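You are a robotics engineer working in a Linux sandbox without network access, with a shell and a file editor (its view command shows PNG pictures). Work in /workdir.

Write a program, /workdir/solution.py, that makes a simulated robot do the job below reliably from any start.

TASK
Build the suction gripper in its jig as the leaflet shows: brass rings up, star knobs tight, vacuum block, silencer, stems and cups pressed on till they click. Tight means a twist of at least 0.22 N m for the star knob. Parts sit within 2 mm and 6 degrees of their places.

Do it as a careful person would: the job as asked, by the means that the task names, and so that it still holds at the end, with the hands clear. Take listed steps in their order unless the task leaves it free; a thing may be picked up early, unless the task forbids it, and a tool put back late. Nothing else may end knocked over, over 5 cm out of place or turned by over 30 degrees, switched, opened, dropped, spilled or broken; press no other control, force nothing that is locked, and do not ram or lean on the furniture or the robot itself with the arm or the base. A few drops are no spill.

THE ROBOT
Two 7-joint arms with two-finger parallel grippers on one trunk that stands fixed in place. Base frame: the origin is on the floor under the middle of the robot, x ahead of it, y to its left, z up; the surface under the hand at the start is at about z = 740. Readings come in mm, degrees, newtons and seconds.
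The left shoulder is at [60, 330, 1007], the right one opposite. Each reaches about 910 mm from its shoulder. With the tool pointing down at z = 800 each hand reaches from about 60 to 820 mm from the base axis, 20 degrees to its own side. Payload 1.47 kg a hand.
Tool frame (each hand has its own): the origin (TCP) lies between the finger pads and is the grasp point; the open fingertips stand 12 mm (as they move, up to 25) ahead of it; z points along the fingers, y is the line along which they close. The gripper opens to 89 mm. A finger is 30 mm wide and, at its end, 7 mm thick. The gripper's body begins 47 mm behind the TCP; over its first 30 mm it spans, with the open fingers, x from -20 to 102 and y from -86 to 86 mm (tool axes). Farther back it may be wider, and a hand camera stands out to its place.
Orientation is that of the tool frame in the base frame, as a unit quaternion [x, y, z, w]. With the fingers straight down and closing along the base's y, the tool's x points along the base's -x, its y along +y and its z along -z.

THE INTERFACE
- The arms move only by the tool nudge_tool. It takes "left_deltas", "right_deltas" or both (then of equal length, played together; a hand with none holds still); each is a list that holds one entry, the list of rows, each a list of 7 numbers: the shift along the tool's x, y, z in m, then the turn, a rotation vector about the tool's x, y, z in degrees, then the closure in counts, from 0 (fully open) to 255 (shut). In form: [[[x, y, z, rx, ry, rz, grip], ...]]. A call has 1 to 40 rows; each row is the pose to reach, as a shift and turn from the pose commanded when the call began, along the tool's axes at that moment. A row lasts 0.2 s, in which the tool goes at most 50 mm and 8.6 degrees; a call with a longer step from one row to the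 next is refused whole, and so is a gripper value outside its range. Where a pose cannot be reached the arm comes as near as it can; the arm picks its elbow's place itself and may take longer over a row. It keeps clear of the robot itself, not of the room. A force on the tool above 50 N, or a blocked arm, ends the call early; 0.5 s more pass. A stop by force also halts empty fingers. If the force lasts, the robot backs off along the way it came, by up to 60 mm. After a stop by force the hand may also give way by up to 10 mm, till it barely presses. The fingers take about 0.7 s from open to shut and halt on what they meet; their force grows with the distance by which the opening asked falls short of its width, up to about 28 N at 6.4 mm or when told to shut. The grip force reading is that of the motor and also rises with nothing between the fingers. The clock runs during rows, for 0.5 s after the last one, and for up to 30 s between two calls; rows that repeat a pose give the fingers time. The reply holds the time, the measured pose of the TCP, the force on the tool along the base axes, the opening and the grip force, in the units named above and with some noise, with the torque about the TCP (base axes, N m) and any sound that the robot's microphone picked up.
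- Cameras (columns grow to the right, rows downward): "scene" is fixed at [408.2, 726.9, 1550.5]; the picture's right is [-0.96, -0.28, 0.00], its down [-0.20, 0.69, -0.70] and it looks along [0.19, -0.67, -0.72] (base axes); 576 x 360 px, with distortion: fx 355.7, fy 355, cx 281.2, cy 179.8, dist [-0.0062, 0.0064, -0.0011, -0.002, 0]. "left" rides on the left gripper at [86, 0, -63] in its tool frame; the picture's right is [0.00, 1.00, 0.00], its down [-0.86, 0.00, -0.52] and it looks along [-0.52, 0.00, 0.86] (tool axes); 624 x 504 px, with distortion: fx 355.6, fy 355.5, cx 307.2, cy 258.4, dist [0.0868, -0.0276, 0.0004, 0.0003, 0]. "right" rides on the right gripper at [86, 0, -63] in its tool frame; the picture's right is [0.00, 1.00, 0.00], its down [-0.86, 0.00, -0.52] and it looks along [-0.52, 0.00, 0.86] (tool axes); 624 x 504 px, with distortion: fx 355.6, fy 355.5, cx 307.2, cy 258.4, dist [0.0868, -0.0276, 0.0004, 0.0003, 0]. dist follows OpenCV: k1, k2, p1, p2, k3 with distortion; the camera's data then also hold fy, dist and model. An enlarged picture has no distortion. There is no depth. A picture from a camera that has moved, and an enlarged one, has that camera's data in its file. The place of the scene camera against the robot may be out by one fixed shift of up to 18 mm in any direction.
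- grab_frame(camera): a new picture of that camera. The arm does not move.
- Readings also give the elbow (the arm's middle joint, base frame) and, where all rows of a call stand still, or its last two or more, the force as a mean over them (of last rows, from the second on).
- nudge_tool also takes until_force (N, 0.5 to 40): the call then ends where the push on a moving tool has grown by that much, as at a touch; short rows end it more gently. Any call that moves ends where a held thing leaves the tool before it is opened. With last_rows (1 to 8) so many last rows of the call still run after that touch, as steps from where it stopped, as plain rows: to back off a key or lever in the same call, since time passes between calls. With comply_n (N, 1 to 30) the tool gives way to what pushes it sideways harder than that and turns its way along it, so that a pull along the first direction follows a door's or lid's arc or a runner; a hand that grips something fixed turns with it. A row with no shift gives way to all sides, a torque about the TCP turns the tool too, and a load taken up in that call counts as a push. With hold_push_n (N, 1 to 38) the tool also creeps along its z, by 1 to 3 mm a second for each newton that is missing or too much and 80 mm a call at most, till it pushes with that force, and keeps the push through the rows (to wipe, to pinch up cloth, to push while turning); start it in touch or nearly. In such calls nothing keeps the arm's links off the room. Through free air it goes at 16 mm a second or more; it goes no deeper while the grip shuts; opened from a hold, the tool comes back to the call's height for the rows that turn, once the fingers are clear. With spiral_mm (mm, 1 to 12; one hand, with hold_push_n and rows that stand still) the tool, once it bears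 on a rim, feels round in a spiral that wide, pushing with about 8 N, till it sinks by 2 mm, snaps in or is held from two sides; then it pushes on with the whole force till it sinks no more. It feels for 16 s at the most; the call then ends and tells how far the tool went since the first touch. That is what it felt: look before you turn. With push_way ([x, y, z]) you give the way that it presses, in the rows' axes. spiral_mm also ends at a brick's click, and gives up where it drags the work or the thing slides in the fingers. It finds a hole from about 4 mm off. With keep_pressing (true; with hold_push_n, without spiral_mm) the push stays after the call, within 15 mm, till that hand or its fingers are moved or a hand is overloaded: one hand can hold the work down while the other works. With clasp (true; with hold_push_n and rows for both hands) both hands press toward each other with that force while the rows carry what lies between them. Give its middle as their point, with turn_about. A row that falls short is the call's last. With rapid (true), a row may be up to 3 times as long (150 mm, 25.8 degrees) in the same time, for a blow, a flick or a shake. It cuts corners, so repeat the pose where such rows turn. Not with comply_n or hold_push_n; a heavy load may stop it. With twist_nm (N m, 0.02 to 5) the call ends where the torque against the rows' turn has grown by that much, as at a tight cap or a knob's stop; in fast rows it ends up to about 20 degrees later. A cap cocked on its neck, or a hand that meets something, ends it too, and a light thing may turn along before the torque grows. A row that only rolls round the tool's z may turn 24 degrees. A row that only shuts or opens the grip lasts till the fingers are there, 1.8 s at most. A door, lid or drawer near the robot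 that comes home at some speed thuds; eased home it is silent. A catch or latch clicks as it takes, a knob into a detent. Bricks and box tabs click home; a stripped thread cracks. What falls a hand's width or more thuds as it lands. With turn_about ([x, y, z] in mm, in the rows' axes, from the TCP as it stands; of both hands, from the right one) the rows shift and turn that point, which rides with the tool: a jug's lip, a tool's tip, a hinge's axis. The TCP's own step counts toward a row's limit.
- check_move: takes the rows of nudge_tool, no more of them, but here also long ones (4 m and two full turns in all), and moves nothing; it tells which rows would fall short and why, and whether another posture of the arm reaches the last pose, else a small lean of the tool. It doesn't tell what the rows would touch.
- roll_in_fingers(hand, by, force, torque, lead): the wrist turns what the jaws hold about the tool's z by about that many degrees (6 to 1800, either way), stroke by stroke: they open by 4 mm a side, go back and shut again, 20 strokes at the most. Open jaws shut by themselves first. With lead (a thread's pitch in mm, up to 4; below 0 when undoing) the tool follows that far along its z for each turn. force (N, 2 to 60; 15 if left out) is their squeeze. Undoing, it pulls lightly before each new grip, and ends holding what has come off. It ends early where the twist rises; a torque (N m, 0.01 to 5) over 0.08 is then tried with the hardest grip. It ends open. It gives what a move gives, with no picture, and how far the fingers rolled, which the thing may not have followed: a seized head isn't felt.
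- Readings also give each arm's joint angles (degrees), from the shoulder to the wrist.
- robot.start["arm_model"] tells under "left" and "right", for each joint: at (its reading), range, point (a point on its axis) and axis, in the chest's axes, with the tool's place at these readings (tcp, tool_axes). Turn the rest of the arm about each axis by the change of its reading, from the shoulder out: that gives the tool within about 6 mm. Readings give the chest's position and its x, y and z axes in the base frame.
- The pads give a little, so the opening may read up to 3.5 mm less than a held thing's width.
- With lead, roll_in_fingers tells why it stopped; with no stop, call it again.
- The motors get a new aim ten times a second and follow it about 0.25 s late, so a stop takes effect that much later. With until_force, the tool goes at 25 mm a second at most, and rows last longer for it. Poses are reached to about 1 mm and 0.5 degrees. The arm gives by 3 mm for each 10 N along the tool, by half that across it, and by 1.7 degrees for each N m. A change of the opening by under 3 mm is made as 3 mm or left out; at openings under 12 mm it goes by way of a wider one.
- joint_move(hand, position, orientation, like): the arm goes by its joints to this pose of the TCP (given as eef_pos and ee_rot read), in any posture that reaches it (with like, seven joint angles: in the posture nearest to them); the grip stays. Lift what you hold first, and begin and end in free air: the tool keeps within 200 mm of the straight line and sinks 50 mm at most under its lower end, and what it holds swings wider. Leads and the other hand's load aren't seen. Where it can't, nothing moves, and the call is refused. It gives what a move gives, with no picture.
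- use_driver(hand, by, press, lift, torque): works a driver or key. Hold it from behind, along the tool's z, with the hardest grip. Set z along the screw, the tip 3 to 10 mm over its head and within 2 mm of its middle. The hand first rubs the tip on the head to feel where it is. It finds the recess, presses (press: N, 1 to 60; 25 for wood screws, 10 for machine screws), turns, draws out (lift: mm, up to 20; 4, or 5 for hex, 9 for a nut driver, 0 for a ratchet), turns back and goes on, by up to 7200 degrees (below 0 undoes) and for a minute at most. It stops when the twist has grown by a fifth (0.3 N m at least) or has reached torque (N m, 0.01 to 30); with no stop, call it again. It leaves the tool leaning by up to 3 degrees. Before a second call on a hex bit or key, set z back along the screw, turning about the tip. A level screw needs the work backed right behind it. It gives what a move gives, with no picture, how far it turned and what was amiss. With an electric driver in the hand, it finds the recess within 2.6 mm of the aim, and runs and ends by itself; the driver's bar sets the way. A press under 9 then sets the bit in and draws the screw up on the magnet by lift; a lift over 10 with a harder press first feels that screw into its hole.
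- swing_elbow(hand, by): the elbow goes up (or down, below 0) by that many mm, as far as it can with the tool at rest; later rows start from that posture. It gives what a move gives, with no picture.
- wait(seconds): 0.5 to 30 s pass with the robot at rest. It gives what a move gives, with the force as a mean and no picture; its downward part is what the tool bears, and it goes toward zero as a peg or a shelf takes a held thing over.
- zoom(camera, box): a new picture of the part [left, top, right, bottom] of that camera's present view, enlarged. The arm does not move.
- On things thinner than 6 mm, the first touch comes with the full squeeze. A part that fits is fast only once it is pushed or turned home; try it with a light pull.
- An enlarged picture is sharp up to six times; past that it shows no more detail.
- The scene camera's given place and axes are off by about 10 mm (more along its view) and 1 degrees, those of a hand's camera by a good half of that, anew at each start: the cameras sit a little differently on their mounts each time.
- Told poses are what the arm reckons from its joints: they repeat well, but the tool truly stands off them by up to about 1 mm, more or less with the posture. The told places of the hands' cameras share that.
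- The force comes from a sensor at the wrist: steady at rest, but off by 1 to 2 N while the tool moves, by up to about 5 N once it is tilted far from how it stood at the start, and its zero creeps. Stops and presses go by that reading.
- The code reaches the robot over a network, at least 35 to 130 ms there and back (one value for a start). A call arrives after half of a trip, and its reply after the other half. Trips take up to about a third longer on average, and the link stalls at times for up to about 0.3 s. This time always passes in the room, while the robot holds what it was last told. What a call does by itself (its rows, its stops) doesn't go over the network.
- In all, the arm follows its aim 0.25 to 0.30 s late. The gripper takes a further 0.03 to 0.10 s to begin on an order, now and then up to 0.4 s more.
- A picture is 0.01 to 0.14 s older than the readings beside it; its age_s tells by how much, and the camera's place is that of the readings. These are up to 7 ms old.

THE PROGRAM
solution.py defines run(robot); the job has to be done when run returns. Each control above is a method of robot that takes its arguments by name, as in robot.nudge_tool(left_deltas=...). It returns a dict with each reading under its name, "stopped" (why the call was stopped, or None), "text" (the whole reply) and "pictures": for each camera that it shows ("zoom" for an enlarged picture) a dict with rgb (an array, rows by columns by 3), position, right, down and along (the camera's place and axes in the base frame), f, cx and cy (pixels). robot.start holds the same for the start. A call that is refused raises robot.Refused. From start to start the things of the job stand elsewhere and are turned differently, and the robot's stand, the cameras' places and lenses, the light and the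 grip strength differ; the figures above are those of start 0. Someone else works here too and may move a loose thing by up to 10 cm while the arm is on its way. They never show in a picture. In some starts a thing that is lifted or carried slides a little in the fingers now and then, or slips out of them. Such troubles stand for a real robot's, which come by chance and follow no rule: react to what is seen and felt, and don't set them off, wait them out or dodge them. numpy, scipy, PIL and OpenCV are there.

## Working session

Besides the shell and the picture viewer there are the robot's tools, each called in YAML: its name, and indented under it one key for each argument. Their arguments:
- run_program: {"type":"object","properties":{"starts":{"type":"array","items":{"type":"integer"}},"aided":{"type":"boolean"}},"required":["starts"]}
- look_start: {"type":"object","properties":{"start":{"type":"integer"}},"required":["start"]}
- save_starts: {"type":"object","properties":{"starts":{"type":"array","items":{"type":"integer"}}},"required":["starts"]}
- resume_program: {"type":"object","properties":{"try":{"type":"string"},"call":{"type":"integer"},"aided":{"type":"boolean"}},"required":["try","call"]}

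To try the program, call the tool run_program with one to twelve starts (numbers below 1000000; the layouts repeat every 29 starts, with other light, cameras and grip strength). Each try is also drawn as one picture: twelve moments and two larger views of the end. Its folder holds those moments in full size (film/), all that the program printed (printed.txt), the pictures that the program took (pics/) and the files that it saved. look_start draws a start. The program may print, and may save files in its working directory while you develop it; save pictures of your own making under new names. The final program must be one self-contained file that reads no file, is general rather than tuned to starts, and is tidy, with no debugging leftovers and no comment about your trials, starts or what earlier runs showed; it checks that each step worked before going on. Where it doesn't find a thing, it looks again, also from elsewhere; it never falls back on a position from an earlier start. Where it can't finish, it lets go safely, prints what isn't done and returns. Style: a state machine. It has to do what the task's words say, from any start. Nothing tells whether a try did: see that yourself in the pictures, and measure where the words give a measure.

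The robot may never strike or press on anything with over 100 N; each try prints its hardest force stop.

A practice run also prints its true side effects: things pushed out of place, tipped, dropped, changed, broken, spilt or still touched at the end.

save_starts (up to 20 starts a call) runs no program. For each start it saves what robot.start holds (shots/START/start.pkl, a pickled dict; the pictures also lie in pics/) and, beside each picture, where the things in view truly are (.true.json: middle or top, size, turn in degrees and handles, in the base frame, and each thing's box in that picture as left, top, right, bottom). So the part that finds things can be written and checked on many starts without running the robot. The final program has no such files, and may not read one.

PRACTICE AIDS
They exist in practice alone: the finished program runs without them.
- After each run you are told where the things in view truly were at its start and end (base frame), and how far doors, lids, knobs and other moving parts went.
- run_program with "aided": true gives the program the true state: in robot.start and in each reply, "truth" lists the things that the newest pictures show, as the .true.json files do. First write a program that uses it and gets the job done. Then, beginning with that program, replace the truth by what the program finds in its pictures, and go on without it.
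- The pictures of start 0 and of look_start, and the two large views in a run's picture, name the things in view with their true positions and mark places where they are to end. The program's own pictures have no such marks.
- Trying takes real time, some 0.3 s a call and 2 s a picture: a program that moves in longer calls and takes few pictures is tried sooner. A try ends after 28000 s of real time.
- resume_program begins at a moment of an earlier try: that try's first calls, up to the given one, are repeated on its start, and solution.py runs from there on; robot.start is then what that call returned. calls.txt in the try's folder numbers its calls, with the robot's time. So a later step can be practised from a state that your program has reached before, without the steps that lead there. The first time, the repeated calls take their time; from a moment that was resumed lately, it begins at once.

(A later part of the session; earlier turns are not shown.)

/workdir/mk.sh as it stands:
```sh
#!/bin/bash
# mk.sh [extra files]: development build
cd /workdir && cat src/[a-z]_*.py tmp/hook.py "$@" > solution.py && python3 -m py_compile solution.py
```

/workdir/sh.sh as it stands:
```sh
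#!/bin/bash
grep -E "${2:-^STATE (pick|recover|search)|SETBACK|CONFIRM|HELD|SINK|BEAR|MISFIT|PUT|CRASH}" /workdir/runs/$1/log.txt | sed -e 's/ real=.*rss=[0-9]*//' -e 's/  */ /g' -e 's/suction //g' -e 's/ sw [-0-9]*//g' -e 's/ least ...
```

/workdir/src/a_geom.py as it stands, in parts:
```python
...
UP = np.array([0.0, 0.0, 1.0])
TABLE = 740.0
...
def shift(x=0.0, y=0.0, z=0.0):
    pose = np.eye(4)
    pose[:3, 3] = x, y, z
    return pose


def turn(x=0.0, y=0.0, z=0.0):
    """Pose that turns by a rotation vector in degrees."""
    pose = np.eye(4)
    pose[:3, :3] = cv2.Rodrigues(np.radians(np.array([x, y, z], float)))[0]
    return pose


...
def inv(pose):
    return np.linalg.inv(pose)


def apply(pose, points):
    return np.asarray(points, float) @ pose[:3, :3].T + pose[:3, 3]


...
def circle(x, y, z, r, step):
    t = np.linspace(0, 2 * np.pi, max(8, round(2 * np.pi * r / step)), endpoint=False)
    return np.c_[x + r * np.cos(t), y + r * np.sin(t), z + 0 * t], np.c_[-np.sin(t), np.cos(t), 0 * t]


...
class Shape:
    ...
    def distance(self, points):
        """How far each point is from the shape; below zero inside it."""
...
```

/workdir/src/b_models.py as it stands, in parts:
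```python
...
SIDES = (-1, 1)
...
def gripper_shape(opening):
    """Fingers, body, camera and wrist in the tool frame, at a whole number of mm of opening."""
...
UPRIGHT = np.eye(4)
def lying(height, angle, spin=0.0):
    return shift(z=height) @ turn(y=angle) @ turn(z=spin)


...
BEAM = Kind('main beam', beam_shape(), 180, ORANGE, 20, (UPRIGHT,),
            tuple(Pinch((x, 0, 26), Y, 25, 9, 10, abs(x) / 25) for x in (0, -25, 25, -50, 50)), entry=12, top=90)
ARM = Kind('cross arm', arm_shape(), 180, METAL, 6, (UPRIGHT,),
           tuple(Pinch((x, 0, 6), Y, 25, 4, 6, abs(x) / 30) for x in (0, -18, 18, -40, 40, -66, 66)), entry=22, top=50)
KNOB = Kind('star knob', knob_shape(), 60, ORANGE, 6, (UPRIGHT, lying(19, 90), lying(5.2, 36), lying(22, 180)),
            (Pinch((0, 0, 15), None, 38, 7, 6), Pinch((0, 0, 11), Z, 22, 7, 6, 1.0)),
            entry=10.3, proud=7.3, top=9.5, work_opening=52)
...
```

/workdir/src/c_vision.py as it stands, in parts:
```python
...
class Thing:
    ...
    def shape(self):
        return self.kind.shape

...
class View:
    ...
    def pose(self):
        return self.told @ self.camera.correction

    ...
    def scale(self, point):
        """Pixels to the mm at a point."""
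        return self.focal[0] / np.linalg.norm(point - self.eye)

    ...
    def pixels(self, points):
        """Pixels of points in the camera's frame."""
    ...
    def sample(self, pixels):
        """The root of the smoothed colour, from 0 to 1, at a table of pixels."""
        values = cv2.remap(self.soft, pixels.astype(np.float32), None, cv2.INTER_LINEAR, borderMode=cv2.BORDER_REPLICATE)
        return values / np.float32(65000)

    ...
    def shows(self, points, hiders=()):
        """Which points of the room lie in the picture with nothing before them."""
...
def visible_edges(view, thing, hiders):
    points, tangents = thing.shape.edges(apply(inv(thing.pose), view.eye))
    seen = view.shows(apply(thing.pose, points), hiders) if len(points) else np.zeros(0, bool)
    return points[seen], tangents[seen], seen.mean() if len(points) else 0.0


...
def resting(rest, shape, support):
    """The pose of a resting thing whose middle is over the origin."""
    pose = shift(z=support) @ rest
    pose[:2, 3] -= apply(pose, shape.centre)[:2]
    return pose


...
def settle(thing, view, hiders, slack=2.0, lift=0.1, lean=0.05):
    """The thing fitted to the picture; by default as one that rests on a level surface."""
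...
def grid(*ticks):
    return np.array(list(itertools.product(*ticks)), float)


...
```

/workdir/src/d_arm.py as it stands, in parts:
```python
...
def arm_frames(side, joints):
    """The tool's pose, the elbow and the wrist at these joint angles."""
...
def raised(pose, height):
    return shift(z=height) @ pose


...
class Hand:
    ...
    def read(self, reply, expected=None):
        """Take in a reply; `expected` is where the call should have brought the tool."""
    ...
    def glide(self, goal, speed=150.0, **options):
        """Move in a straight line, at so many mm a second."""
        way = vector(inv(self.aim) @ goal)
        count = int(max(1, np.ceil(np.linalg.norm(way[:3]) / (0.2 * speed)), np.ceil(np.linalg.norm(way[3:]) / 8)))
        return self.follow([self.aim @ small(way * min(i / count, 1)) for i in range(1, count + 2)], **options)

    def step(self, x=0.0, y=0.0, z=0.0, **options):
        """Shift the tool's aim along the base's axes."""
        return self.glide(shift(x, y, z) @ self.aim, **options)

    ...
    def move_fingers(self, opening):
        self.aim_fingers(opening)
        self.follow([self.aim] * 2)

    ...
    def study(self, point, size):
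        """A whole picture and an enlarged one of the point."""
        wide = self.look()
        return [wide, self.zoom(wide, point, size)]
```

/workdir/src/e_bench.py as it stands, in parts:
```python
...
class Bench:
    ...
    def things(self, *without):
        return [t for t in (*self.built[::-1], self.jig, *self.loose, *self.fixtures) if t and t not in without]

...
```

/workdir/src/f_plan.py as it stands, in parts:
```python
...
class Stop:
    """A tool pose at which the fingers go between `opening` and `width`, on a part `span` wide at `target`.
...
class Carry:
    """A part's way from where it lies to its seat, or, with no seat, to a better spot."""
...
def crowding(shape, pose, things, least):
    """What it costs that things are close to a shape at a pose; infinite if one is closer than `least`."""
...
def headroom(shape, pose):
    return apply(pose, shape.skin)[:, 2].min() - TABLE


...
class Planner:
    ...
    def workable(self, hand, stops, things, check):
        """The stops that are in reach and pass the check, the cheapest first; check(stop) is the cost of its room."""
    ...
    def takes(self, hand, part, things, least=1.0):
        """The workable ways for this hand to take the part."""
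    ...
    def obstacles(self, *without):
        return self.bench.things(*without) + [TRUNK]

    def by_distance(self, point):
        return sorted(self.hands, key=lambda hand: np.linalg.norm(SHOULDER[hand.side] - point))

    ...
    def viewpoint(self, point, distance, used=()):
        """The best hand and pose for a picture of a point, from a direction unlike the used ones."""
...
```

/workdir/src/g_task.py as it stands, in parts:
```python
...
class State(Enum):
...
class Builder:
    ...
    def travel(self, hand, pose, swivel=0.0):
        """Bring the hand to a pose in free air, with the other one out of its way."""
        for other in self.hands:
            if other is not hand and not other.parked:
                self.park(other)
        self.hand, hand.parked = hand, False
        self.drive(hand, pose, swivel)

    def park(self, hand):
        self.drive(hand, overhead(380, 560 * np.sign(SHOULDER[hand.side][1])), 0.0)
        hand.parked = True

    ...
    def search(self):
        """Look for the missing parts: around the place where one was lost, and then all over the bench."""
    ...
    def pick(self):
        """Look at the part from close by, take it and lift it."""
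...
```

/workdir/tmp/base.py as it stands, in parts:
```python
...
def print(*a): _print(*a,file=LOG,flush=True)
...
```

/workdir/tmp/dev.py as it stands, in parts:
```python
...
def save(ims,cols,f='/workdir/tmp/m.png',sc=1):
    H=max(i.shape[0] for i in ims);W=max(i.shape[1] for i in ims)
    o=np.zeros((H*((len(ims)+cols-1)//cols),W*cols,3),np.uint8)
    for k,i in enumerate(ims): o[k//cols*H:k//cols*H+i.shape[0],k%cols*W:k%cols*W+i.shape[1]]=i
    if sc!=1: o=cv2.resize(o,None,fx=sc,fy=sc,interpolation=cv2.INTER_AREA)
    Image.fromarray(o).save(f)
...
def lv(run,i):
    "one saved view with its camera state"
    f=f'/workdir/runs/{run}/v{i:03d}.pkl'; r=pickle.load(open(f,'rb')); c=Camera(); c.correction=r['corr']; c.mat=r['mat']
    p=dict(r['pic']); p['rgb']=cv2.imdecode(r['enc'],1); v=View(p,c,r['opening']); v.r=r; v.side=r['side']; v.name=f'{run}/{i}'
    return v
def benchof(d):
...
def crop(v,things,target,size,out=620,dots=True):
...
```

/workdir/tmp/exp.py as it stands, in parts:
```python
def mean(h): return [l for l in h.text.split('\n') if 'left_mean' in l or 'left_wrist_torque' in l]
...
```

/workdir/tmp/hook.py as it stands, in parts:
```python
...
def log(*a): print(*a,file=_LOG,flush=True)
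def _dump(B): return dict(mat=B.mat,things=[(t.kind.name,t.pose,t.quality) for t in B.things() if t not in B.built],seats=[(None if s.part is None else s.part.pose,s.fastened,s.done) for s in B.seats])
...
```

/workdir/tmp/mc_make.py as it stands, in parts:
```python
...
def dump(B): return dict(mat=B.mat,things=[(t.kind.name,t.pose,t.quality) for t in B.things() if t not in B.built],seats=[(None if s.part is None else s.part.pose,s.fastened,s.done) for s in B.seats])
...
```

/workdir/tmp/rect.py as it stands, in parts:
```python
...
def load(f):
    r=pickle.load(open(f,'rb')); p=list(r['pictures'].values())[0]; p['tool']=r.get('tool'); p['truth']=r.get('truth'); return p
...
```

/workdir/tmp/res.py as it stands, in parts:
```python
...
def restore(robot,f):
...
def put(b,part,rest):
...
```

View /workdir/tmp/m.png

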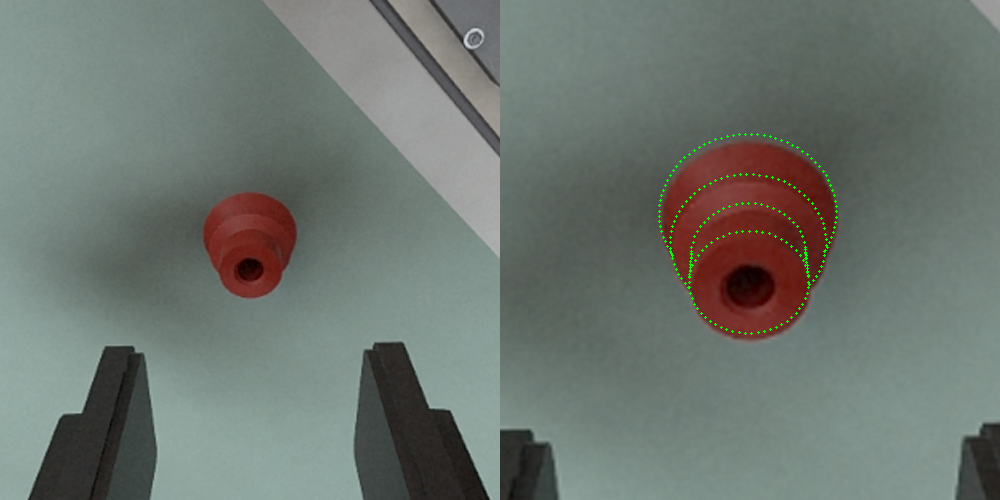

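```bash
cd /workdir && cat >> tmp/res.py <<'E'
def topple(b,part,rot,want=lambda take:True):
    "sabotage: let the part go turned by rot, as low as can be"
    P=b.planner; things=P.obstacles(part); kind=part.kind
    pts=grid(np.arange(360,700,30),np.arange(-450,451,30),[TABLE])
    room=np.min([t.shape.distance(apply(inv(t.pose),pts+5*UP)) for t in things],axis=0); pts=pts[np.argsort(-room)[:25]]
    for h in P.by_distance(part.centre):
        for take in filter(want,P.takes(h,part,things)):
            grip=inv(part.pose)@take.pose; G=gripper_shape(round(take.opening))
            for pt,yaw,sp in itertools.product(pts,range(0,360,30),(0,180)):
                T=shift(*pt)@turn(z=yaw)@resting(rot@turn(z=sp),kind.shape,0); T=raised(T,4-min(headroom(kind.shape,T),headroom(G,T@grip)-4)); pose=T@grip
                if pose[2,2]>0.1: continue
                st=Stop(0,pose,raised(pose,50),raised(pose,50),take.width,take.span,T,take.opening)
                leave=next(P.workable(h,[st],things,lambda s:crowding(G,s.pose,things,6)+crowding(kind.shape,s.target,things,6)),None)
                if leave:
                    b.carry=Carry(h,part,take,leave); log('TOPPLE',pt,yaw,headroom(kind.shape,T))
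                    if b.pick() is not State.SET_DOWN: return
                    b.travel(h,leave.before,leave.swivel); h.glide(pose,40,until_force=5); h.held=None; h.move_fingers(take.opening); h.glide(pose@shift(z=-35),40); h.step(z=60)
                    c=apply(T,kind.shape.centre)*[1,1,0]+750*UP
                    stop,h=P.viewpoint(c,330); b.travel(h,stop.pose,stop.swivel); h.study(c,300)
                    t=min((t for t in _TRUTH[0] if t['name']==kind.name),key=lambda t:np.linalg.norm(np.array(t['centre'])-c)); log('PUT',_N[0]-1,t)
                    b.bench.fixtures.append(Thing(kind,shift(*t['centre'][:2],TABLE)@turn(z=yaw))); return
    log('NO PUT')
E
cat > tmp/x1.py <<'E'
def run(robot):
    b=restore(robot,'/workdir/runs/029_start26/s0042_choose.pkl'); L=b.bench.loose
    knobs=[t for t in L if t.kind is KNOB]; arms=[t for t in L if t.kind is ARM]; beam=[t for t in L if t.kind is BEAM][0]
    topple(b,beam,turn(x=70))
    def want(t):
        g=inv(t.target)@t.pose; return abs(g[0,3])>50 and g[0,2]*np.sign(g[0,3])<-.6
    topple(b,arms[0],turn(y=128),want)
    put(b,knobs[0],1); t=put(b,knobs[1],1)
    if t: put(b,t,3)
    for h in b.hands: b.park(h)
    _pk.dump(dict(bench=_dump(b.bench),cams={h.side:(h.camera.correction,h.camera.mat,h.bias,h.parked) for h in b.hands}),open('end.pkl','wb'))
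E
./mk.sh tmp/res.py tmp/x1.py; grep -E "^4[1-3] " runs/029_start26/calls.txt; grep -m1 '^STATE choose' runs/029_start26/log.txt
```

```text
41 49.7 s zoom
42 49.9 s zoom
43 82.7 s joint_move
STATE choose t=49.5 call 42 real=225 cpu=55 rss=377 
```

resume_program:
  try: "029_start26"
  call: 42
  aided: true

```text
start 26: the program ran to its end; ended at 569 s after 323 calls; force stops 0; side effects: tg beam on the floor; picture: runs/032_start26/film.png
truly, at the start (base frame, mm): main beam middle [438.0, 126.0, 769.0], turned -121.0 degrees; cross arm middle [669.0, 117.0, 746.0], turned -139.0 degrees; cross arm middle [693.0, 279.0, 746.0], turned -136.0 degrees; cup stem middle [708.0, -35.0, 749.0], turned -51.0 degrees; suction cup middle [371.0, -295.0, 751.0], turned -144.0 degrees; cup stem middle [703.0, -213.0, 749.0], turned 177.0 degrees; suction cup middle [426.0, -364.0, 751.0], turned 158.0 degrees; star knob middle [566.0, 181.0, 751.0], turned -10.0 degrees; cup stem middle [589.0, -282.0, 749.0], turned -28.0 degrees; suction cup middle [529.0, -330.0, 751.0], turned 22.0 degrees; cup stem middle [571.0, -396.0, 749.0], turned -63.0 degrees; suction cup middle [396.0, -73.0, 751.0], turned 33.0 degrees; star knob middle [511.0, 282.0, 751.0], turned 170.0 degrees; vacuum block middle [734.0, -301.0, 752.0], turned -120.0 degrees; silencer middle [715.0, -481.0, 748.0], turned 8.0 degrees
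truly, at the end (base frame, mm):
```

```bash
cd /workdir && W=210 ./sh.sh 032_start26 '^STATE (pick|recover|search)|SETBACK|PUT|TOPPLE|CRASH|thud|GONE' | head -30; grep -A12 -m1 TOPPLE runs/032_start26/log.txt | tail -3 | cut -c1-200;  grep -m8 -E 'topple' runs/032_start26/log.txt | cut -c1-200
```

```text
TOPPLE [360. 450. 740.] 0 32.09972530023413
STATE pick t=49.9 call 0 main beam l at [438. 125. 769.] q 0.69 tilt 0 w 25/37 cost 0.0 -> SPOT [360. 477. 789.] tilt 70 op 37 cost 0.0
 74.5 #15 l drive [359.5 409. 981.4] err [-0.5 0. -0.2] F [ 0.9 1.2 -0.3] op 36.4 J [ 7 -33 0 148 -33 72 110] heard: thud
PUT 3 {'name': 'main beam', 'centre': [158.0, 266.0, 17.0], 'size': [230.0, 36.0, 58.0], 'yaw': -62.0, 'tilt': 112, 'foot_top_z': [-11.0, 46.0]}
TOPPLE [690. 450. 740.] 120 4.0
STATE pick t=74.5 call 17 cross arm l at [693. 279. 746.] q 0.90 tilt 45 w 25/37 cost 5.2 -> SPOT [692. 446. 818.] tilt 83 op 37 cost 0.0
PUT 7 {'name': 'cross arm', 'centre': [689.0, 452.0, 814.0], 'size': [25.0, 170.0, 12.0], 'yaw': 30.0, 'tilt': 128, 'foot_top_z': [744.0, 884.0]}
STATE pick t=109.7 call 35 star knob l at [566. 180. 751.] q 0.93 tilt 32 w 38/50 cost 2.0 -> SPOT [543. 191. 759.] tilt 58 op 50 cost 1.3
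STATE search t=152.6 call 50 
PUT star knob wanted 0.00 got -0.00 q 0.69 truth d [ 19.4 -22.8 -8. ] tilt 0
STATE pick t=271.5 call 132 star knob l at [512. 282. 751.] q 0.85 tilt 32 w 38/50 cost 2.0 -> SPOT [508. 283. 759.] tilt 58 op 50 cost 1.1
STATE search t=310.9 call 146 
PUT star knob wanted 0.00 got -0.00 q 0.71 truth d [ -0.1 -12.4 -8. ] tilt 0
STATE pick t=419.5 call 226 star knob l at [511. 294. 759.] q 0.71 tilt 32 w 38/50 cost 1.6 -> SPOT [513. 292. 774.] tilt 58 op 50 cost 9.0
STATE search t=448.0 call 242 
PUT star knob wanted -1.00 got -1.00 q 0.82 truth d [ -1.2 -10.4 -0.2] tilt 0
    62.0 #8 l pick [438.4 125.8 836.6] err [-0.5  0.5 -0.4] F [ 0.1 -0.1 -3. ] op 24.7 J [ 28   4   0 136   0  40  88] 
    64.3 #9 l drive [360.5 437.8 913.1] err [0.3 0.2 0.3] F [ 0.8  1.2 -3.4] op 24.7 J [ 24  -4  -3 152 -62  84  60] 
    65.3 #10 l drive [359.6 437.3 852.7] err [-0.4 -0.3 -0.5] F [ 0.9  1.3 -3.1] op 24.7 J [ 23   8  -3 151 -64  79  69] 
    68.2 #11 l topple [360.2 437.8 803.2] err [0.2 0.2 0. ] F [ 1.3  1.  -3.3] op 24.7 J [ 19  18   0 148 -67  75  76] 
    71.3 #13 l topple [359.7 404.5 814.8] err [-0.3 -0.3 -0.4] F [ 1.1  1.7 -3.4] op 36.9 J [ 22  17   3 146 -61  79  75] 
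    72.7 #14 l topple [359.6 405.2 874.6] err [-0.3  0.5 -0.5] F [ 1.2  1.4 -3.4] op 36.9 J [ 23   5   4 149 -58  83  66] 
    99.6 #29 l topple [658.  505.4 856.6] err [-0.   0.1 -0.6] F [-2.5 -1.5 -1. ] op 24.7 J [ -41   54    2   82   77   90 -136] 
    102.7 #31 l topple [640.8 535.5 861.8] err [0.2 0.1 0.3] F [-2.3 -1.3 -0.1] op 37.2 J [ -44   55    1   80   75   93 -136] 
    104.2 #32 l topple [640.1 535.3 922.2] err [-0.6 -0.1  0.6] F [-2.4 -1.6  0.2] op 37.2 J [ -43   48    0   83   76   95 -132] 
```

View /workdir/runs/032_start26/film.png

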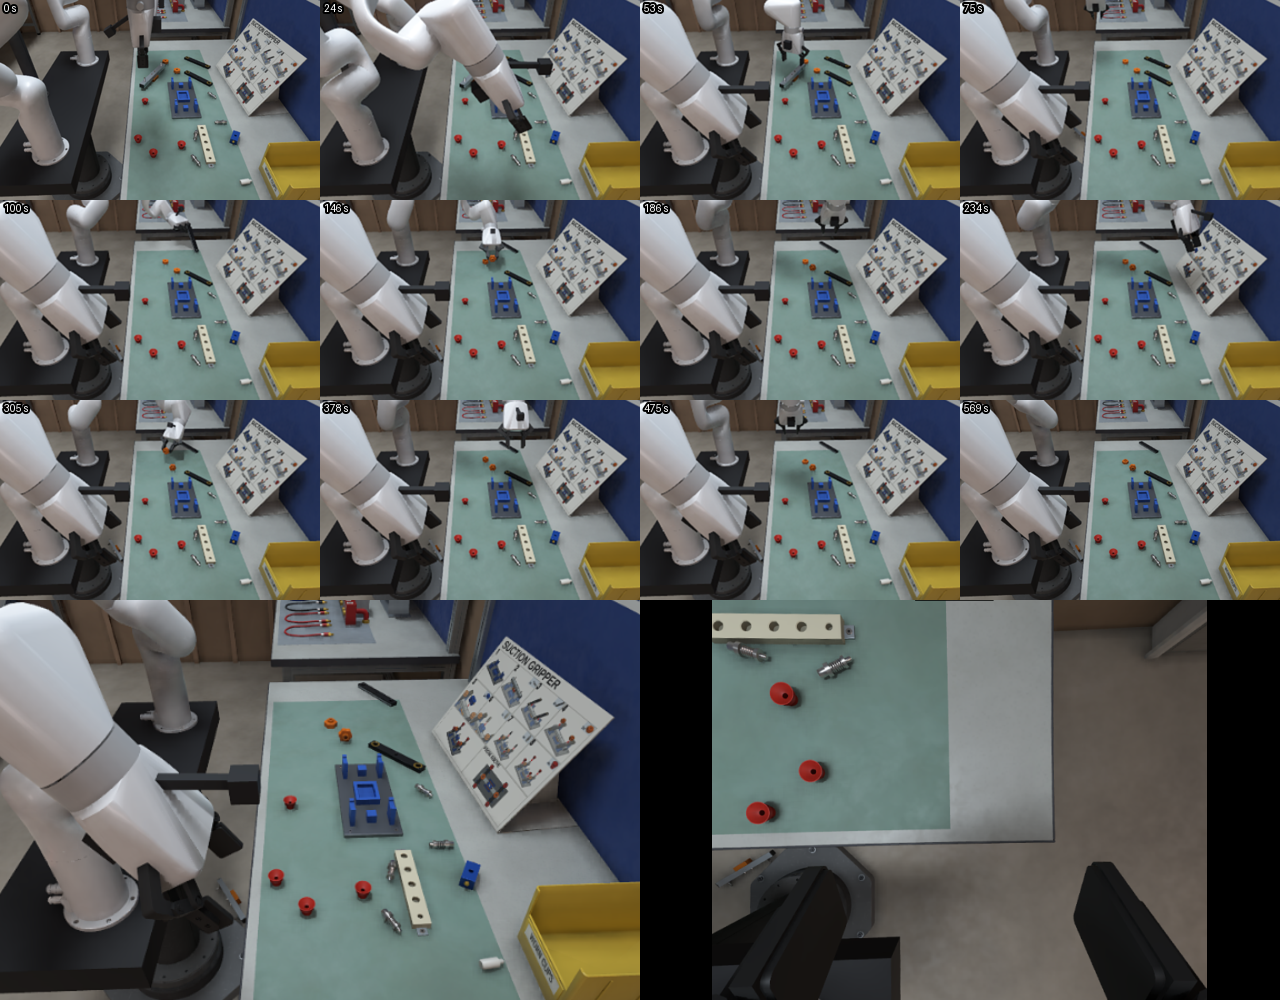

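```bash
cd /workdir && cat > tmp/b8.py <<'E'
exec(open('/workdir/tmp/dev.py').read())
import re
tot=0; bad=0
for d in sorted(glob.glob('/workdir/runs/02[2469]*')):
    mat=pickle.load(open(sorted(glob.glob(d+'/s*_choose.pkl'))[0],'rb'))['bench']['mat']; last={}; st=''; out=[]
    for l in open(d+'/log.txt'):
        if l.startswith('STATE'):
            st=l.split()[1]
            if st=='pick': k=re.search(r'(\w+) [lr] at',l).group(1)
        m=re.search(r'#\d+ (.) (\w+) .* op (\S+) J \[([^]]*)\]',l)
        if not m: continue
        s='left' if m.group(1)=='l' else 'right'; J=np.array(m.group(4).split(),float)
        if m.group(2)=='drive' and st in('insert','set_down') and s in last:
            X=np.array([apply(arm_frames(s,last[s]+(J-last[s])*t)[0],(0,0,15))[0] for t in np.linspace(0,1,21)])-mat[0,0]
            dur=np.abs(J-last[s]).max(); tot+=dur; bad+=dur*(X<0).mean()
            if X.min()<0: out.append(f'{k}:{X[0]:.0f}>{X.min():.0f}>{X[-1]:.0f}')
        last[s]=J
    if out: print(d[-7:],' '.join(out))
print(bad/tot)
E
python3 tmp/b8.py
```

```text
start11 knob:-0>-0>229
start23 stem:-7>-8>-8 stem:-8>-84>-72 stem:-72>-72>153
0.002407346052955534
```

```bash
cd /workdir && grep FOUND runs/032_start26/log.txt | cut -c1-150; cat > tmp/b5.py <<'E'
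exec(open('/workdir/tmp/dev.py').read())
best=None
for f in sorted(glob.glob('/workdir/runs/032_start26/v*.pkl'))[8:60]:
    r=pickle.load(open(f,'rb')); T=[t for t in r['truth'] if t['name']=='cross arm' and t['centre'][1]>400 and t['centre'][2]<760]
    if T and 'dist' not in r['pic']:
        v=lv('032_start26',int(f[-7:-4])); c=np.array(T[0]['centre']); px=v.pixels(apply(inv(v.pose),c)); e=np.linalg.norm(px/v.rgb.shape[1::-1]-.5)
        if best is None or e<best[0]: best=(e,v,c,T[0])
e,v,c,t=best; print(e,v.name,t)
for rest in (UPRIGHT,lying(12,180)):
    for a in search(ARM,rest,[v],[],lambda p:np.linalg.norm(p-c,axis=1)<60,TABLE,2): print(rest[2,2],a.centre,a.quality)
save([crop(v,[],c,200,out=700,dots=False)],1)
E
python3 tmp/b5.py
```

```text
  FOUND {'main beam': 1, 'cross arm': 1} jig:0.87 knob:0.85 lock:0.77  cup:0.81  cup:0.79  cup:0.82  cup:0.76  arm:0.90 stem:0.77 stem:0.73 stem:0.78 
  FOUND {'main beam': 1, 'cross arm': 1} jig:0.87 lock:0.72  cup:0.78  cup:0.80  cup:0.84  cup:0.84  arm:0.98 stem:0.76 stem:0.78 stem:0.70 stem:0.67 
  FOUND {'main beam': 1, 'cross arm': 1} jig:0.87 lock:0.74  cup:0.78  cup:0.78  cup:0.79  cup:0.86  arm:0.84 stem:0.74 stem:0.76 stem:0.66 stem:0.71 Traceback (most recent call last):
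  File "/workdir/tmp/b5.py", line 8, in <module>
    e,v,c,t=best; print(e,v.name,t)
    ^^^^^^^
TypeError: cannot unpack non-iterable NoneType object
```

View /workdir/tmp/m.png

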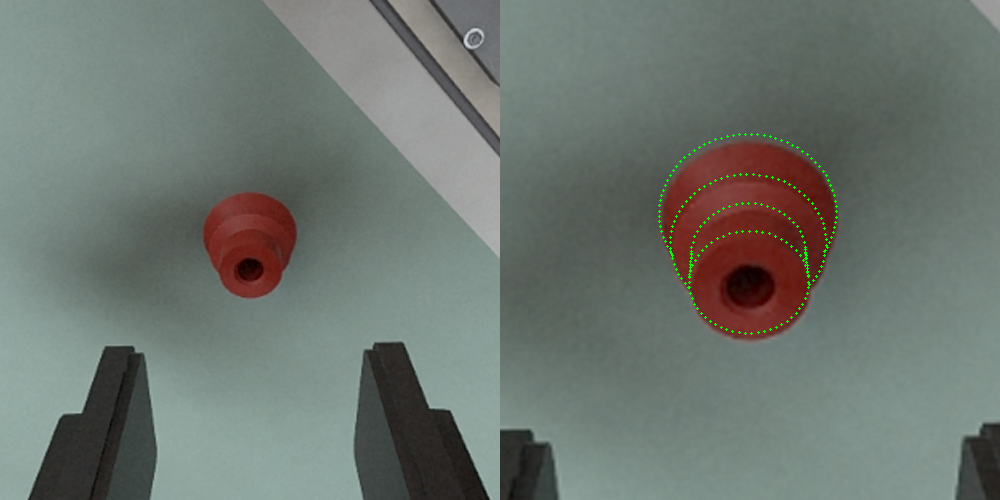

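```bash
cd /workdir && cat > tmp/b5.py <<'E'
exec(open('/workdir/tmp/dev.py').read())
ims=[]; c=np.array([690,450,746.]); R=[]
for i in range(7,60):
    v=lv('032_start26',i)
    if v.wide: continue
    px=v.pixels(apply(inv(v.pose),c)); R.append((np.linalg.norm(px/v.rgb.shape[1::-1]-.5),i))
for e,i in sorted(R)[:2]:
    v=lv('032_start26',i); print(i,e,[t for t in v.r['truth'] if t['name']=='cross arm'])
    for rest in (UPRIGHT,lying(12,180)):
        for a in search(ARM,rest,[v],[],lambda p:np.linalg.norm(p-c,axis=1)<120,TABLE,2): print(rest[2,2],a.centre,a.quality)
    ims.append(crop(v,[],c,280,out=620,dots=False))
save(ims,2)
E
python3 tmp/b5.py
```

```text
7 0.0028803972620251228 [{'name': 'cross arm', 'centre': [669.0, 117.0, 746.0], 'size': [25.0, 170.0, 12.0], 'yaw': -139.0, 'tilt': 0, 'foot_top_z': [740.0, 752.0]}, {'name': 'cross arm', 'centre': [689.0, 452.0, 814.0], 'size': [25.0, 170.0, 12.0], 'yaw': 30.0, 'tilt': 128, 'foot_top_z': [744.0, 884.0]}]
1.0 [672.65 480.39 746.05] 0.7196267372837253
1.0 [635.88 542.29 746.02] 0.5479597449302673
-1.0 [672.63 480.4  746.05] 1.0
-1.0 [648.71 520.7  746.02] 0.7093278765678406
32 0.2308100356646637 [{'name': 'cross arm', 'centre': [669.0, 117.0, 746.0], 'size': [25.0, 170.0, 12.0], 'yaw': -139.0, 'tilt': 0, 'foot_top_z': [740.0, 752.0]}, {'name': 'cross arm', 'centre': [689.0, 452.0, 814.0], 'size': [25.0, 170.0, 12.0], 'yaw': 30.0, 'tilt': 128, 'foot_top_z': [744.0, 884.0]}]
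1.0 [672.76 480.4  746.04] 0.7033588254189753
1.0 [639.6  536.17 746.01] 0.615768313407898
-1.0 [672.73 480.43 746.04] 0.9855964779853821
-1.0 [648.87 520.6  746.02] 0.8080364465713501
```

View /workdir/tmp/m.png

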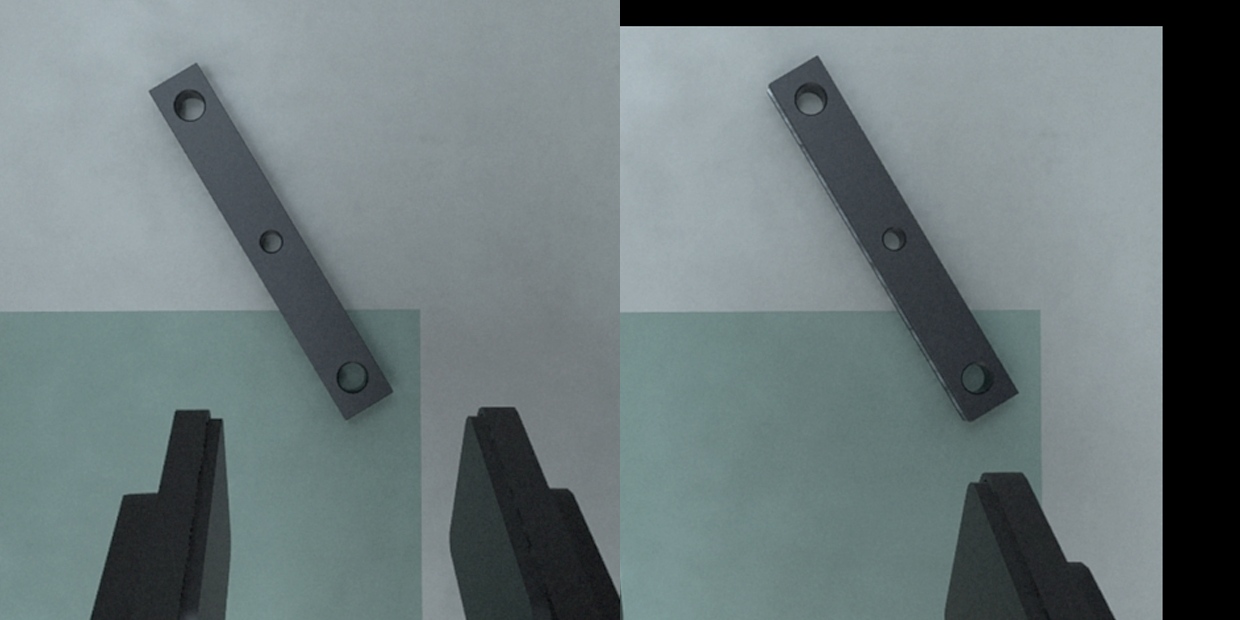

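```bash
cd /workdir && cat > tmp/b2.py <<'E'
import glob,re,pickle,numpy as np,os
for d in sorted(glob.glob('/workdir/runs/0[12]*')):
    if not os.path.exists(d+'/log.txt'): continue
    L=open(d+'/log.txt').read().split('\n')
    for i,l in enumerate(L):
        if l.startswith('STATE pick'): k=re.search(r'(\w+) [lr] at',l).group(1); c0=int(re.search(r'call (\d+)',l).group(1)); at=np.array(re.search(r'at \[([^]]*)\]',l).group(1).split(),float)
        if l.startswith('SETBACK Dropped'):
            z=next(re.search(r'#\d+ . (\w+) \[([^]]*)\]',x) for x in L[i::-1] if re.search(r'#\d+ . \w+ \[',x)); tcp=np.array(z.group(2).split(),float)
            c=next((x for x in L[i:] if x.startswith('STATE choose')),None)
            try:
                A=[t for t in pickle.load(open(f"{d}/s{c0:04d}_choose.pkl",'rb'))['bench']['things'] if t[0].endswith(k)]
                T=[t for t in pickle.load(open(f"{d}/s{int(re.search(r'call (\d+)',c).group(1)):04d}_choose.pkl",'rb'))['bench']['things'] if t[0].endswith(k)][-1]
            except Exception: continue
            a=min(A,key=lambda t:np.linalg.norm(t[1][:2,3]-at[:2])); ax=2 if k in('stem','silencer') else 0; yaw=lambda t:np.degrees(np.arctan2(t[1][1,ax],t[1][0,ax]))
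            print(d[-11:],k,z.group(1),'from start %.0f'%np.linalg.norm(T[1][:2,3]-a[1][:2,3]),'tcp moved %.0f'%np.linalg.norm(tcp[:2]-at[:2]),'from tcp %.0f'%np.linalg.norm(T[1][:2,3]-tcp[:2]),'yaw %.0f'%((yaw(T)-yaw(a)+90)%180-90))
E
python3 tmp/b2.py; sed -n '/^def judge/,/^def spots/p;/^def best_view/,/^def about/p;/^def spun/,/^def in_fingers/p;/^def search/,/^def overlap/p' src/c_vision.py
```

```text
/019_start1 arm drive from start 79 tcp moved 97 from tcp 23 yaw -25
/019_start1 arm pick from start 1 tcp moved 1 from tcp 0 yaw -4
/019_start5 knob drive from start 1 tcp moved 1 from tcp 1 yaw -37
/022_start3 knob drive from start 149 tcp moved 182 from tcp 36 yaw 38
/022_start4 stem pick from start 10 tcp moved 17 from tcp 32 yaw 1
/022_start5 knob drive from start 267 tcp moved 338 from tcp 81 yaw 70
/022_start7 arm drive from start 7 tcp moved 12 from tcp 5 yaw -6
024_start11 stem pick from start 85 tcp moved 2 from tcp 60 yaw -2
026_start11 arm pick from start 13 tcp moved 1 from tcp 13 yaw 3
026_start12 arm drive from start 1 tcp moved 2 from tcp 0 yaw 0
026_start12 arm drive from start 32 tcp moved 75 from tcp 52 yaw -13
026_start18 silencer drive from start 97 tcp moved 72 from tcp 89 yaw 27
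026_start18 stem drive from start 75 tcp moved 54 from tcp 45 yaw -13
026_start18 stem pick from start 19 tcp moved 5 from tcp 42 yaw -5
029_start23 silencer drive from start 122 tcp moved 100 from tcp 33 yaw -56
029_start24 block pick from start 8 tcp moved 1 from tcp 9 yaw 68
029_start28 beam drive from start 24 tcp moved 24 from tcp 3 yaw -11
029_start28 stem pick from start 8 tcp moved 12 from tcp 29 yaw -4
def judge(thing, view, hiders=()):
    """How well the picture agrees with the thing (0 to 1), and how much of the thing it can show."""
    points, tangents, share = visible_edges(view, thing, hiders)
    if len(points) < 8:
        return 0.0, 0.0
    placed = inv(view.pose) @ thing.pose
    tolerance = max(1.0, 0.5 * view.scale(thing.centre))
    _, _, offsets, weights = match_edges(view, placed, points, tangents, tolerance)
    quality = np.mean((np.abs(offsets) < tolerance) * np.minimum(2 * weights, 1))
    skin, colours = visible_skin(thing.shape, inv(placed)[:3, 3], 60)
    seen = view.shows(apply(thing.pose, skin), hiders) if len(skin) else np.zeros(0, bool)
    if seen.sum() > 3:
        rgb = 255 * view.sample(view.pixels(apply(placed, skin[seen]))[None]) ** 2
        quality *= min(1.0, np.mean(view.colours(rgb) & colours[seen] > 0) / 0.8)
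    return float(quality), share


def spots(view, level, mask, height):
def best_view(thing, views, hiders):
    """The picture that shows the thing best, if any shows enough of it."""
    shares = [visible_edges(view, thing, hiders)[2] for view in views]
    merits = [share ** 3 * view.scale(thing.centre) for view, share in zip(views, shares)]
    best = int(np.argmax(merits))
    return views[best] if shares[best] > 0.35 else None


def settle(thing, view, hiders, slack=2.0, lift=0.1, lean=0.05):
    """The thing fitted to the picture; by default as one that rests on a level surface."""
    spread = (slack, slack, lift, lean, lean, 60 * slack / thing.shape.radius)
    result = Thing(thing.kind, fit([thing], [view], spread, slack, hiders) @ thing.pose)
    quality, share = judge(result, view, hiders)
    result.quality = quality * min(1.0, share / 0.6)
    return result


def about(point, move):
def spun(thing, view):
    """A knob turned about its axis to where the picture shows its lobes; other things as they are."""
    if thing.kind is not KNOB:
        return thing
    return sharpen(thing, view, [turn(*thing.pose[:3, 2] * a) for a in range(-30, 30, 5)], grid((-1, 0, 1), (-1, 0, 1), [0]))


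def grounded(thing, eye, others):
    """The thing slid along the line of sight till it lies on the bench or on another thing."""
    ray, skin = unit(thing.centre - eye), apply(thing.pose, thing.shape.skin)
    near = [t for t in others if np.linalg.norm(t.centre - thing.centre) < t.shape.radius + thing.shape.radius]
    for step in np.arange(-15, 15.1, 0.5):
        points = skin + step * ray
        if points[:, 2].min() < TABLE or any(t.shape.distance(apply(inv(t.pose), points)).min() < -1.2 for t in near):
            break
    return Thing(thing.kind, shift(*step * ray) @ thing.pose)


def tumbled(thing, view, hiders):
    """The thing fitted to the picture as one that may lean on something."""
    leans, offsets = np.arange(-24, 25, 8), grid(np.arange(-4, 5), np.arange(-4, 5), [0])
    thing = sharpen(thing, view, [turn(*angles) for angles in grid(leans, leans, (-8, 0, 8))], offsets)
    thing = grounded(settle(thing, view, hiders, 2.5, 3.0, 6.0), view.eye, hiders)
    return settle(thing, view, hiders, 1.0, 0.1, 3.0)


def locate(thing, views, hiders):
    """A resting thing whose place is roughly known, fitted to the best picture; a lying one may be end for end."""
    view = best_view(thing, views, hiders)
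    if view is None:
        return Thing(thing.kind, thing.pose, 0.0)
    standing = abs(thing.pose[2, 2]) > 0.9
    turns = [0] if standing and not thing.kind.period else np.arange(-2, 3) * 100 / thing.shape.radius
    offsets = grid(np.arange(-7, 8), np.arange(-7, 8), [0])
    starts = [sharpen(thing, view, [turn(z=end + a) for a in turns], offsets) for end in ((0,) if standing else (0, 180))]
    options = [settle(spun(start, view), view, hiders) for start in (thing, *starts)]
    best = max(options, key=lambda t: t.quality)
    if 0.2 < best.quality < 0.8 and view.scale(best.centre) > 3:
        leaning = max((tumbled(option, view, hiders) for option in options[1:]), key=lambda t: t.quality)
        return leaning if leaning.quality > max(best.quality + 0.12, 0.6) else best
    return best


def seated(thing, views, hiders):
    """A part that has been put in a seat, fitted to the pictures: as it should stand, or else high or leaning."""
    lean, view = 60 / thing.shape.radius, views[-1]
    high = sharpen(thing, view, [UPRIGHT], grid([0], [0], np.arange(-8, 8.1, 0.5)))
    options = []
    for start, spread, slack, favour in ((thing, (1, 1, 0.01, 0.01, 0.01, 1), 2.0, 0.15),
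                                         (high, (0.5, 0.5, 1.5, lean, lean, 1), 1.5, 0.05),
                                         (thing, (3, 3, 3, 3 * lean, 3 * lean, 3), 5.0, 0.0)):
        start = spun(start, view)
        seen = Thing(thing.kind, fit([start], views, spread, slack, hiders) @ start.pose)
        seen.quality = judge(seen, view, hiders)[0]
        options.append((seen.quality + favour, seen))
    return max(options, key=lambda option: option[0])[1]


def in_fingers(thing, views):
def search(kind, rest, views, known, allowed, support=TABLE, tries=4):
    """Things of a kind that lie a certain way in the pictures, apart from the known ones."""
    def free(view, points):
        keep = allowed(points)
        keep[keep] = view.shows(points[keep], known)
        return keep

    scouts = [view for view in views if view.wide == (kind.shape.radius > 40)] or views
    guesser = rib_guesses if kind is STEM else guesses
    ranked = [guess for view in scouts for guess in guesser(view, kind, rest, support, free, tries)]
    found = []
    for _, pose in sorted(ranked, key=lambda guess: -guess[0]):
        thing = Thing(kind, pose)
        if len(found) < tries and all(np.linalg.norm(thing.centre - t.centre) > 0.5 * kind.shape.radius for t in found):
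            found.append(locate(thing, views, known))
    return found


def overlap(a, b):
```

```bash
cd /workdir && sed -n '/^class View/,/^class Level/p' src/c_vision.py | sed -n '40,90p'; cat > tmp/b9.py <<'E'
exec(open('/workdir/tmp/dev.py').read())
def brass(arm,view,hiders):
    warm=[]
    for x in (70,40):
        pts=apply(arm.pose,np.vstack([circle(x*s,0,6+6*np.sign(arm.pose[2,2]),9.2,2)[0] for s in SIDES])); pts=pts[view.shows(pts,hiders)]
        if len(pts)<15: return None
        r,g,b=view.sample(view.pixels(apply(inv(view.pose),pts))[None])[0].T
        warm.append(np.median(r-b))
    return warm[0]-warm[1]
R=[]
for d in sorted(glob.glob('/workdir/runs/02[2469]*')):
    run=d.split('/')[-1]; out=[]
    B=benchof(pickle.load(open(sorted(glob.glob(d+'/s*_choose.pkl'))[0],'rb'))['bench'])
    for i in list(range(6,34,2))+list(range(34,50)):
        v=lv(run,i); Bi=B if i<28 else benchof(v.r['bench'])
        if i<28: v.camera.correction=pickle.load(open(sorted(glob.glob(d+'/s*_choose.pkl'))[0],'rb'))['cams'][v.side][0]
        for a in Bi.loose:
            if a.kind is ARM and visible_edges(v,a,Bi.things(a))[2]>.6:
                s=settle(a,v,Bi.things(a)); w=brass(s,v,Bi.things(a))
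                if w is not None and s.quality>.5: out.append((w,v.scale(a.centre))); R.append((w,v.scale(a.centre),run,i))
R.sort(); print(len(R),[(round(float(w),3),round(float(s),1),r[-7:],i) for w,s,r,i in R[:8]],np.percentile([r[0] for r in R],[5,50,95]))
print([(round(float(w),3),round(float(s),1),r[-7:],i) for w,s,r,i in R if s>2][:4])
for i in (6,7,32):
    v=lv('032_start26',i); a=search(ARM,UPRIGHT,[v],[],lambda p:np.linalg.norm(p-[672,480,746],axis=1)<30,TABLE,1)[0]; print(brass(a,v,[]),v.scale(a.centre))
E
python3 tmp/b9.py
```

```text
        k1, k2, p1, p2, _ = self.dist
        r2 = x * x + y * y
        k = 1 + k1 * r2 + k2 * r2 * r2
        bent = [x * k + 2 * p1 * x * y + p2 * (r2 + 2 * x * x), y * k + 2 * p2 * x * y + p1 * (r2 + 2 * y * y)]
        return self.middle + self.focal * np.stack(bent, -1)

    def sample(self, pixels):
        """The root of the smoothed colour, from 0 to 1, at a table of pixels."""
        values = cv2.remap(self.soft, pixels.astype(np.float32), None, cv2.INTER_LINEAR, borderMode=cv2.BORDER_REPLICATE)
        return values / np.float32(65000)

    def inside(self, pixels, border=3):
        return within(pixels, border, np.array(self.rgb.shape[1::-1]) - 1 - border)

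    def behind_fingers(self, points, grow=1.5):
        back = inv(self.tool)
        lens = apply(back, self.eye)
        points = apply(back, points)
        return self.gripper.hides(points, lens + 30 * unit(points - lens)[:, None], grow)

    def shows(self, points, hiders=()):
        """Which points of the room lie in the picture with nothing before them."""
        seen = self.inside(self.pixels(apply(inv(self.pose), points))) & ~self.behind_fingers(points)
        for thing in hiders:
            along = unit(points - self.eye)
            close = seen & (np.linalg.norm(np.cross(thing.centre - self.eye, along), axis=1) < thing.shape.radius + 2)
            seen[close] = ~thing.hides(points[close], self.eye)
        return seen

    def colours(self, rgb):
        """The colour classes, as bits, of smoothed pixel values."""
        logs = np.log(rgb + 4) - self.camera.mat
        a, b = logs[..., 0] - logs[..., 1] - 0.17, logs[..., 2] - logs[..., 1] - 0.09
        light = logs.max(-1)
        mat = (a < -0.085) & (a > -0.4) & (a + b < -0.15) & (b > -0.25) & (light > -1.3)
        classes = {MAT: mat,
                   GREY: (a > -0.11) & (a < 0.16) & (np.abs(b) < 0.2) & (a + b > -0.19) & (light > -0.9),
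                   DARK: (np.abs(a) < 0.3) & (np.abs(b) < 0.3) & (light < -0.55) & ~mat,
                   RED: (a > 0.35) & (b > -0.45 * a),
                   ORANGE: (a > 0.3) & (b < -0.45 * a) & (b > -2.2 * a),
                   YELLOW: (a > 0) & (a < 0.55) & (b < -0.3) & (b < -1.5 * a),
                   BLUE: (b > 0.2) & (a < -0.03),
                   CREAM: (a > 0.02) & (a < 0.25) & (b < -0.1) & (b > -0.45) & (light > -0.3)}
        return sum(mask.astype(np.uint8) * np.uint8(bit) for bit, mask in classes.items())

    def level(self, distance, grain):
        """The picture prepared for searching, with pixels of about `grain` mm at that distance."""
        shrink = 1.5 ** max(0, round(np.log(grain * self.focal[0] / distance) / np.log(1.5)))
        if shrink not in self.levels:
            self.levels[shrink] = Level(self, shrink)
        return self.levels[shrink]
325 [(0.036, 1.6, '_start9', 26), (0.039, 0.8, '_start3', 22), (0.041, 1.6, '_start9', 26), (0.083, 1.5, '_start6', 26), (0.093, 0.8, 'start17', 6), (0.101, 0.8, 'start17', 22), (0.14, 0.8, 'start16', 22), (0.143, 0.8, 'start24', 22)] [0.18 0.28 0.34]
[(0.167, 2.4, '_start8', 37), (0.179, 2.1, '_start8', 36), (0.22, 2.4, 'start41', 35), (0.262, 2.0, 'start16', 36)]
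0.0015692264 1.045921730329207
0.0013923049 1.67598612460485
-0.00091537833 1.6748088457903396
```

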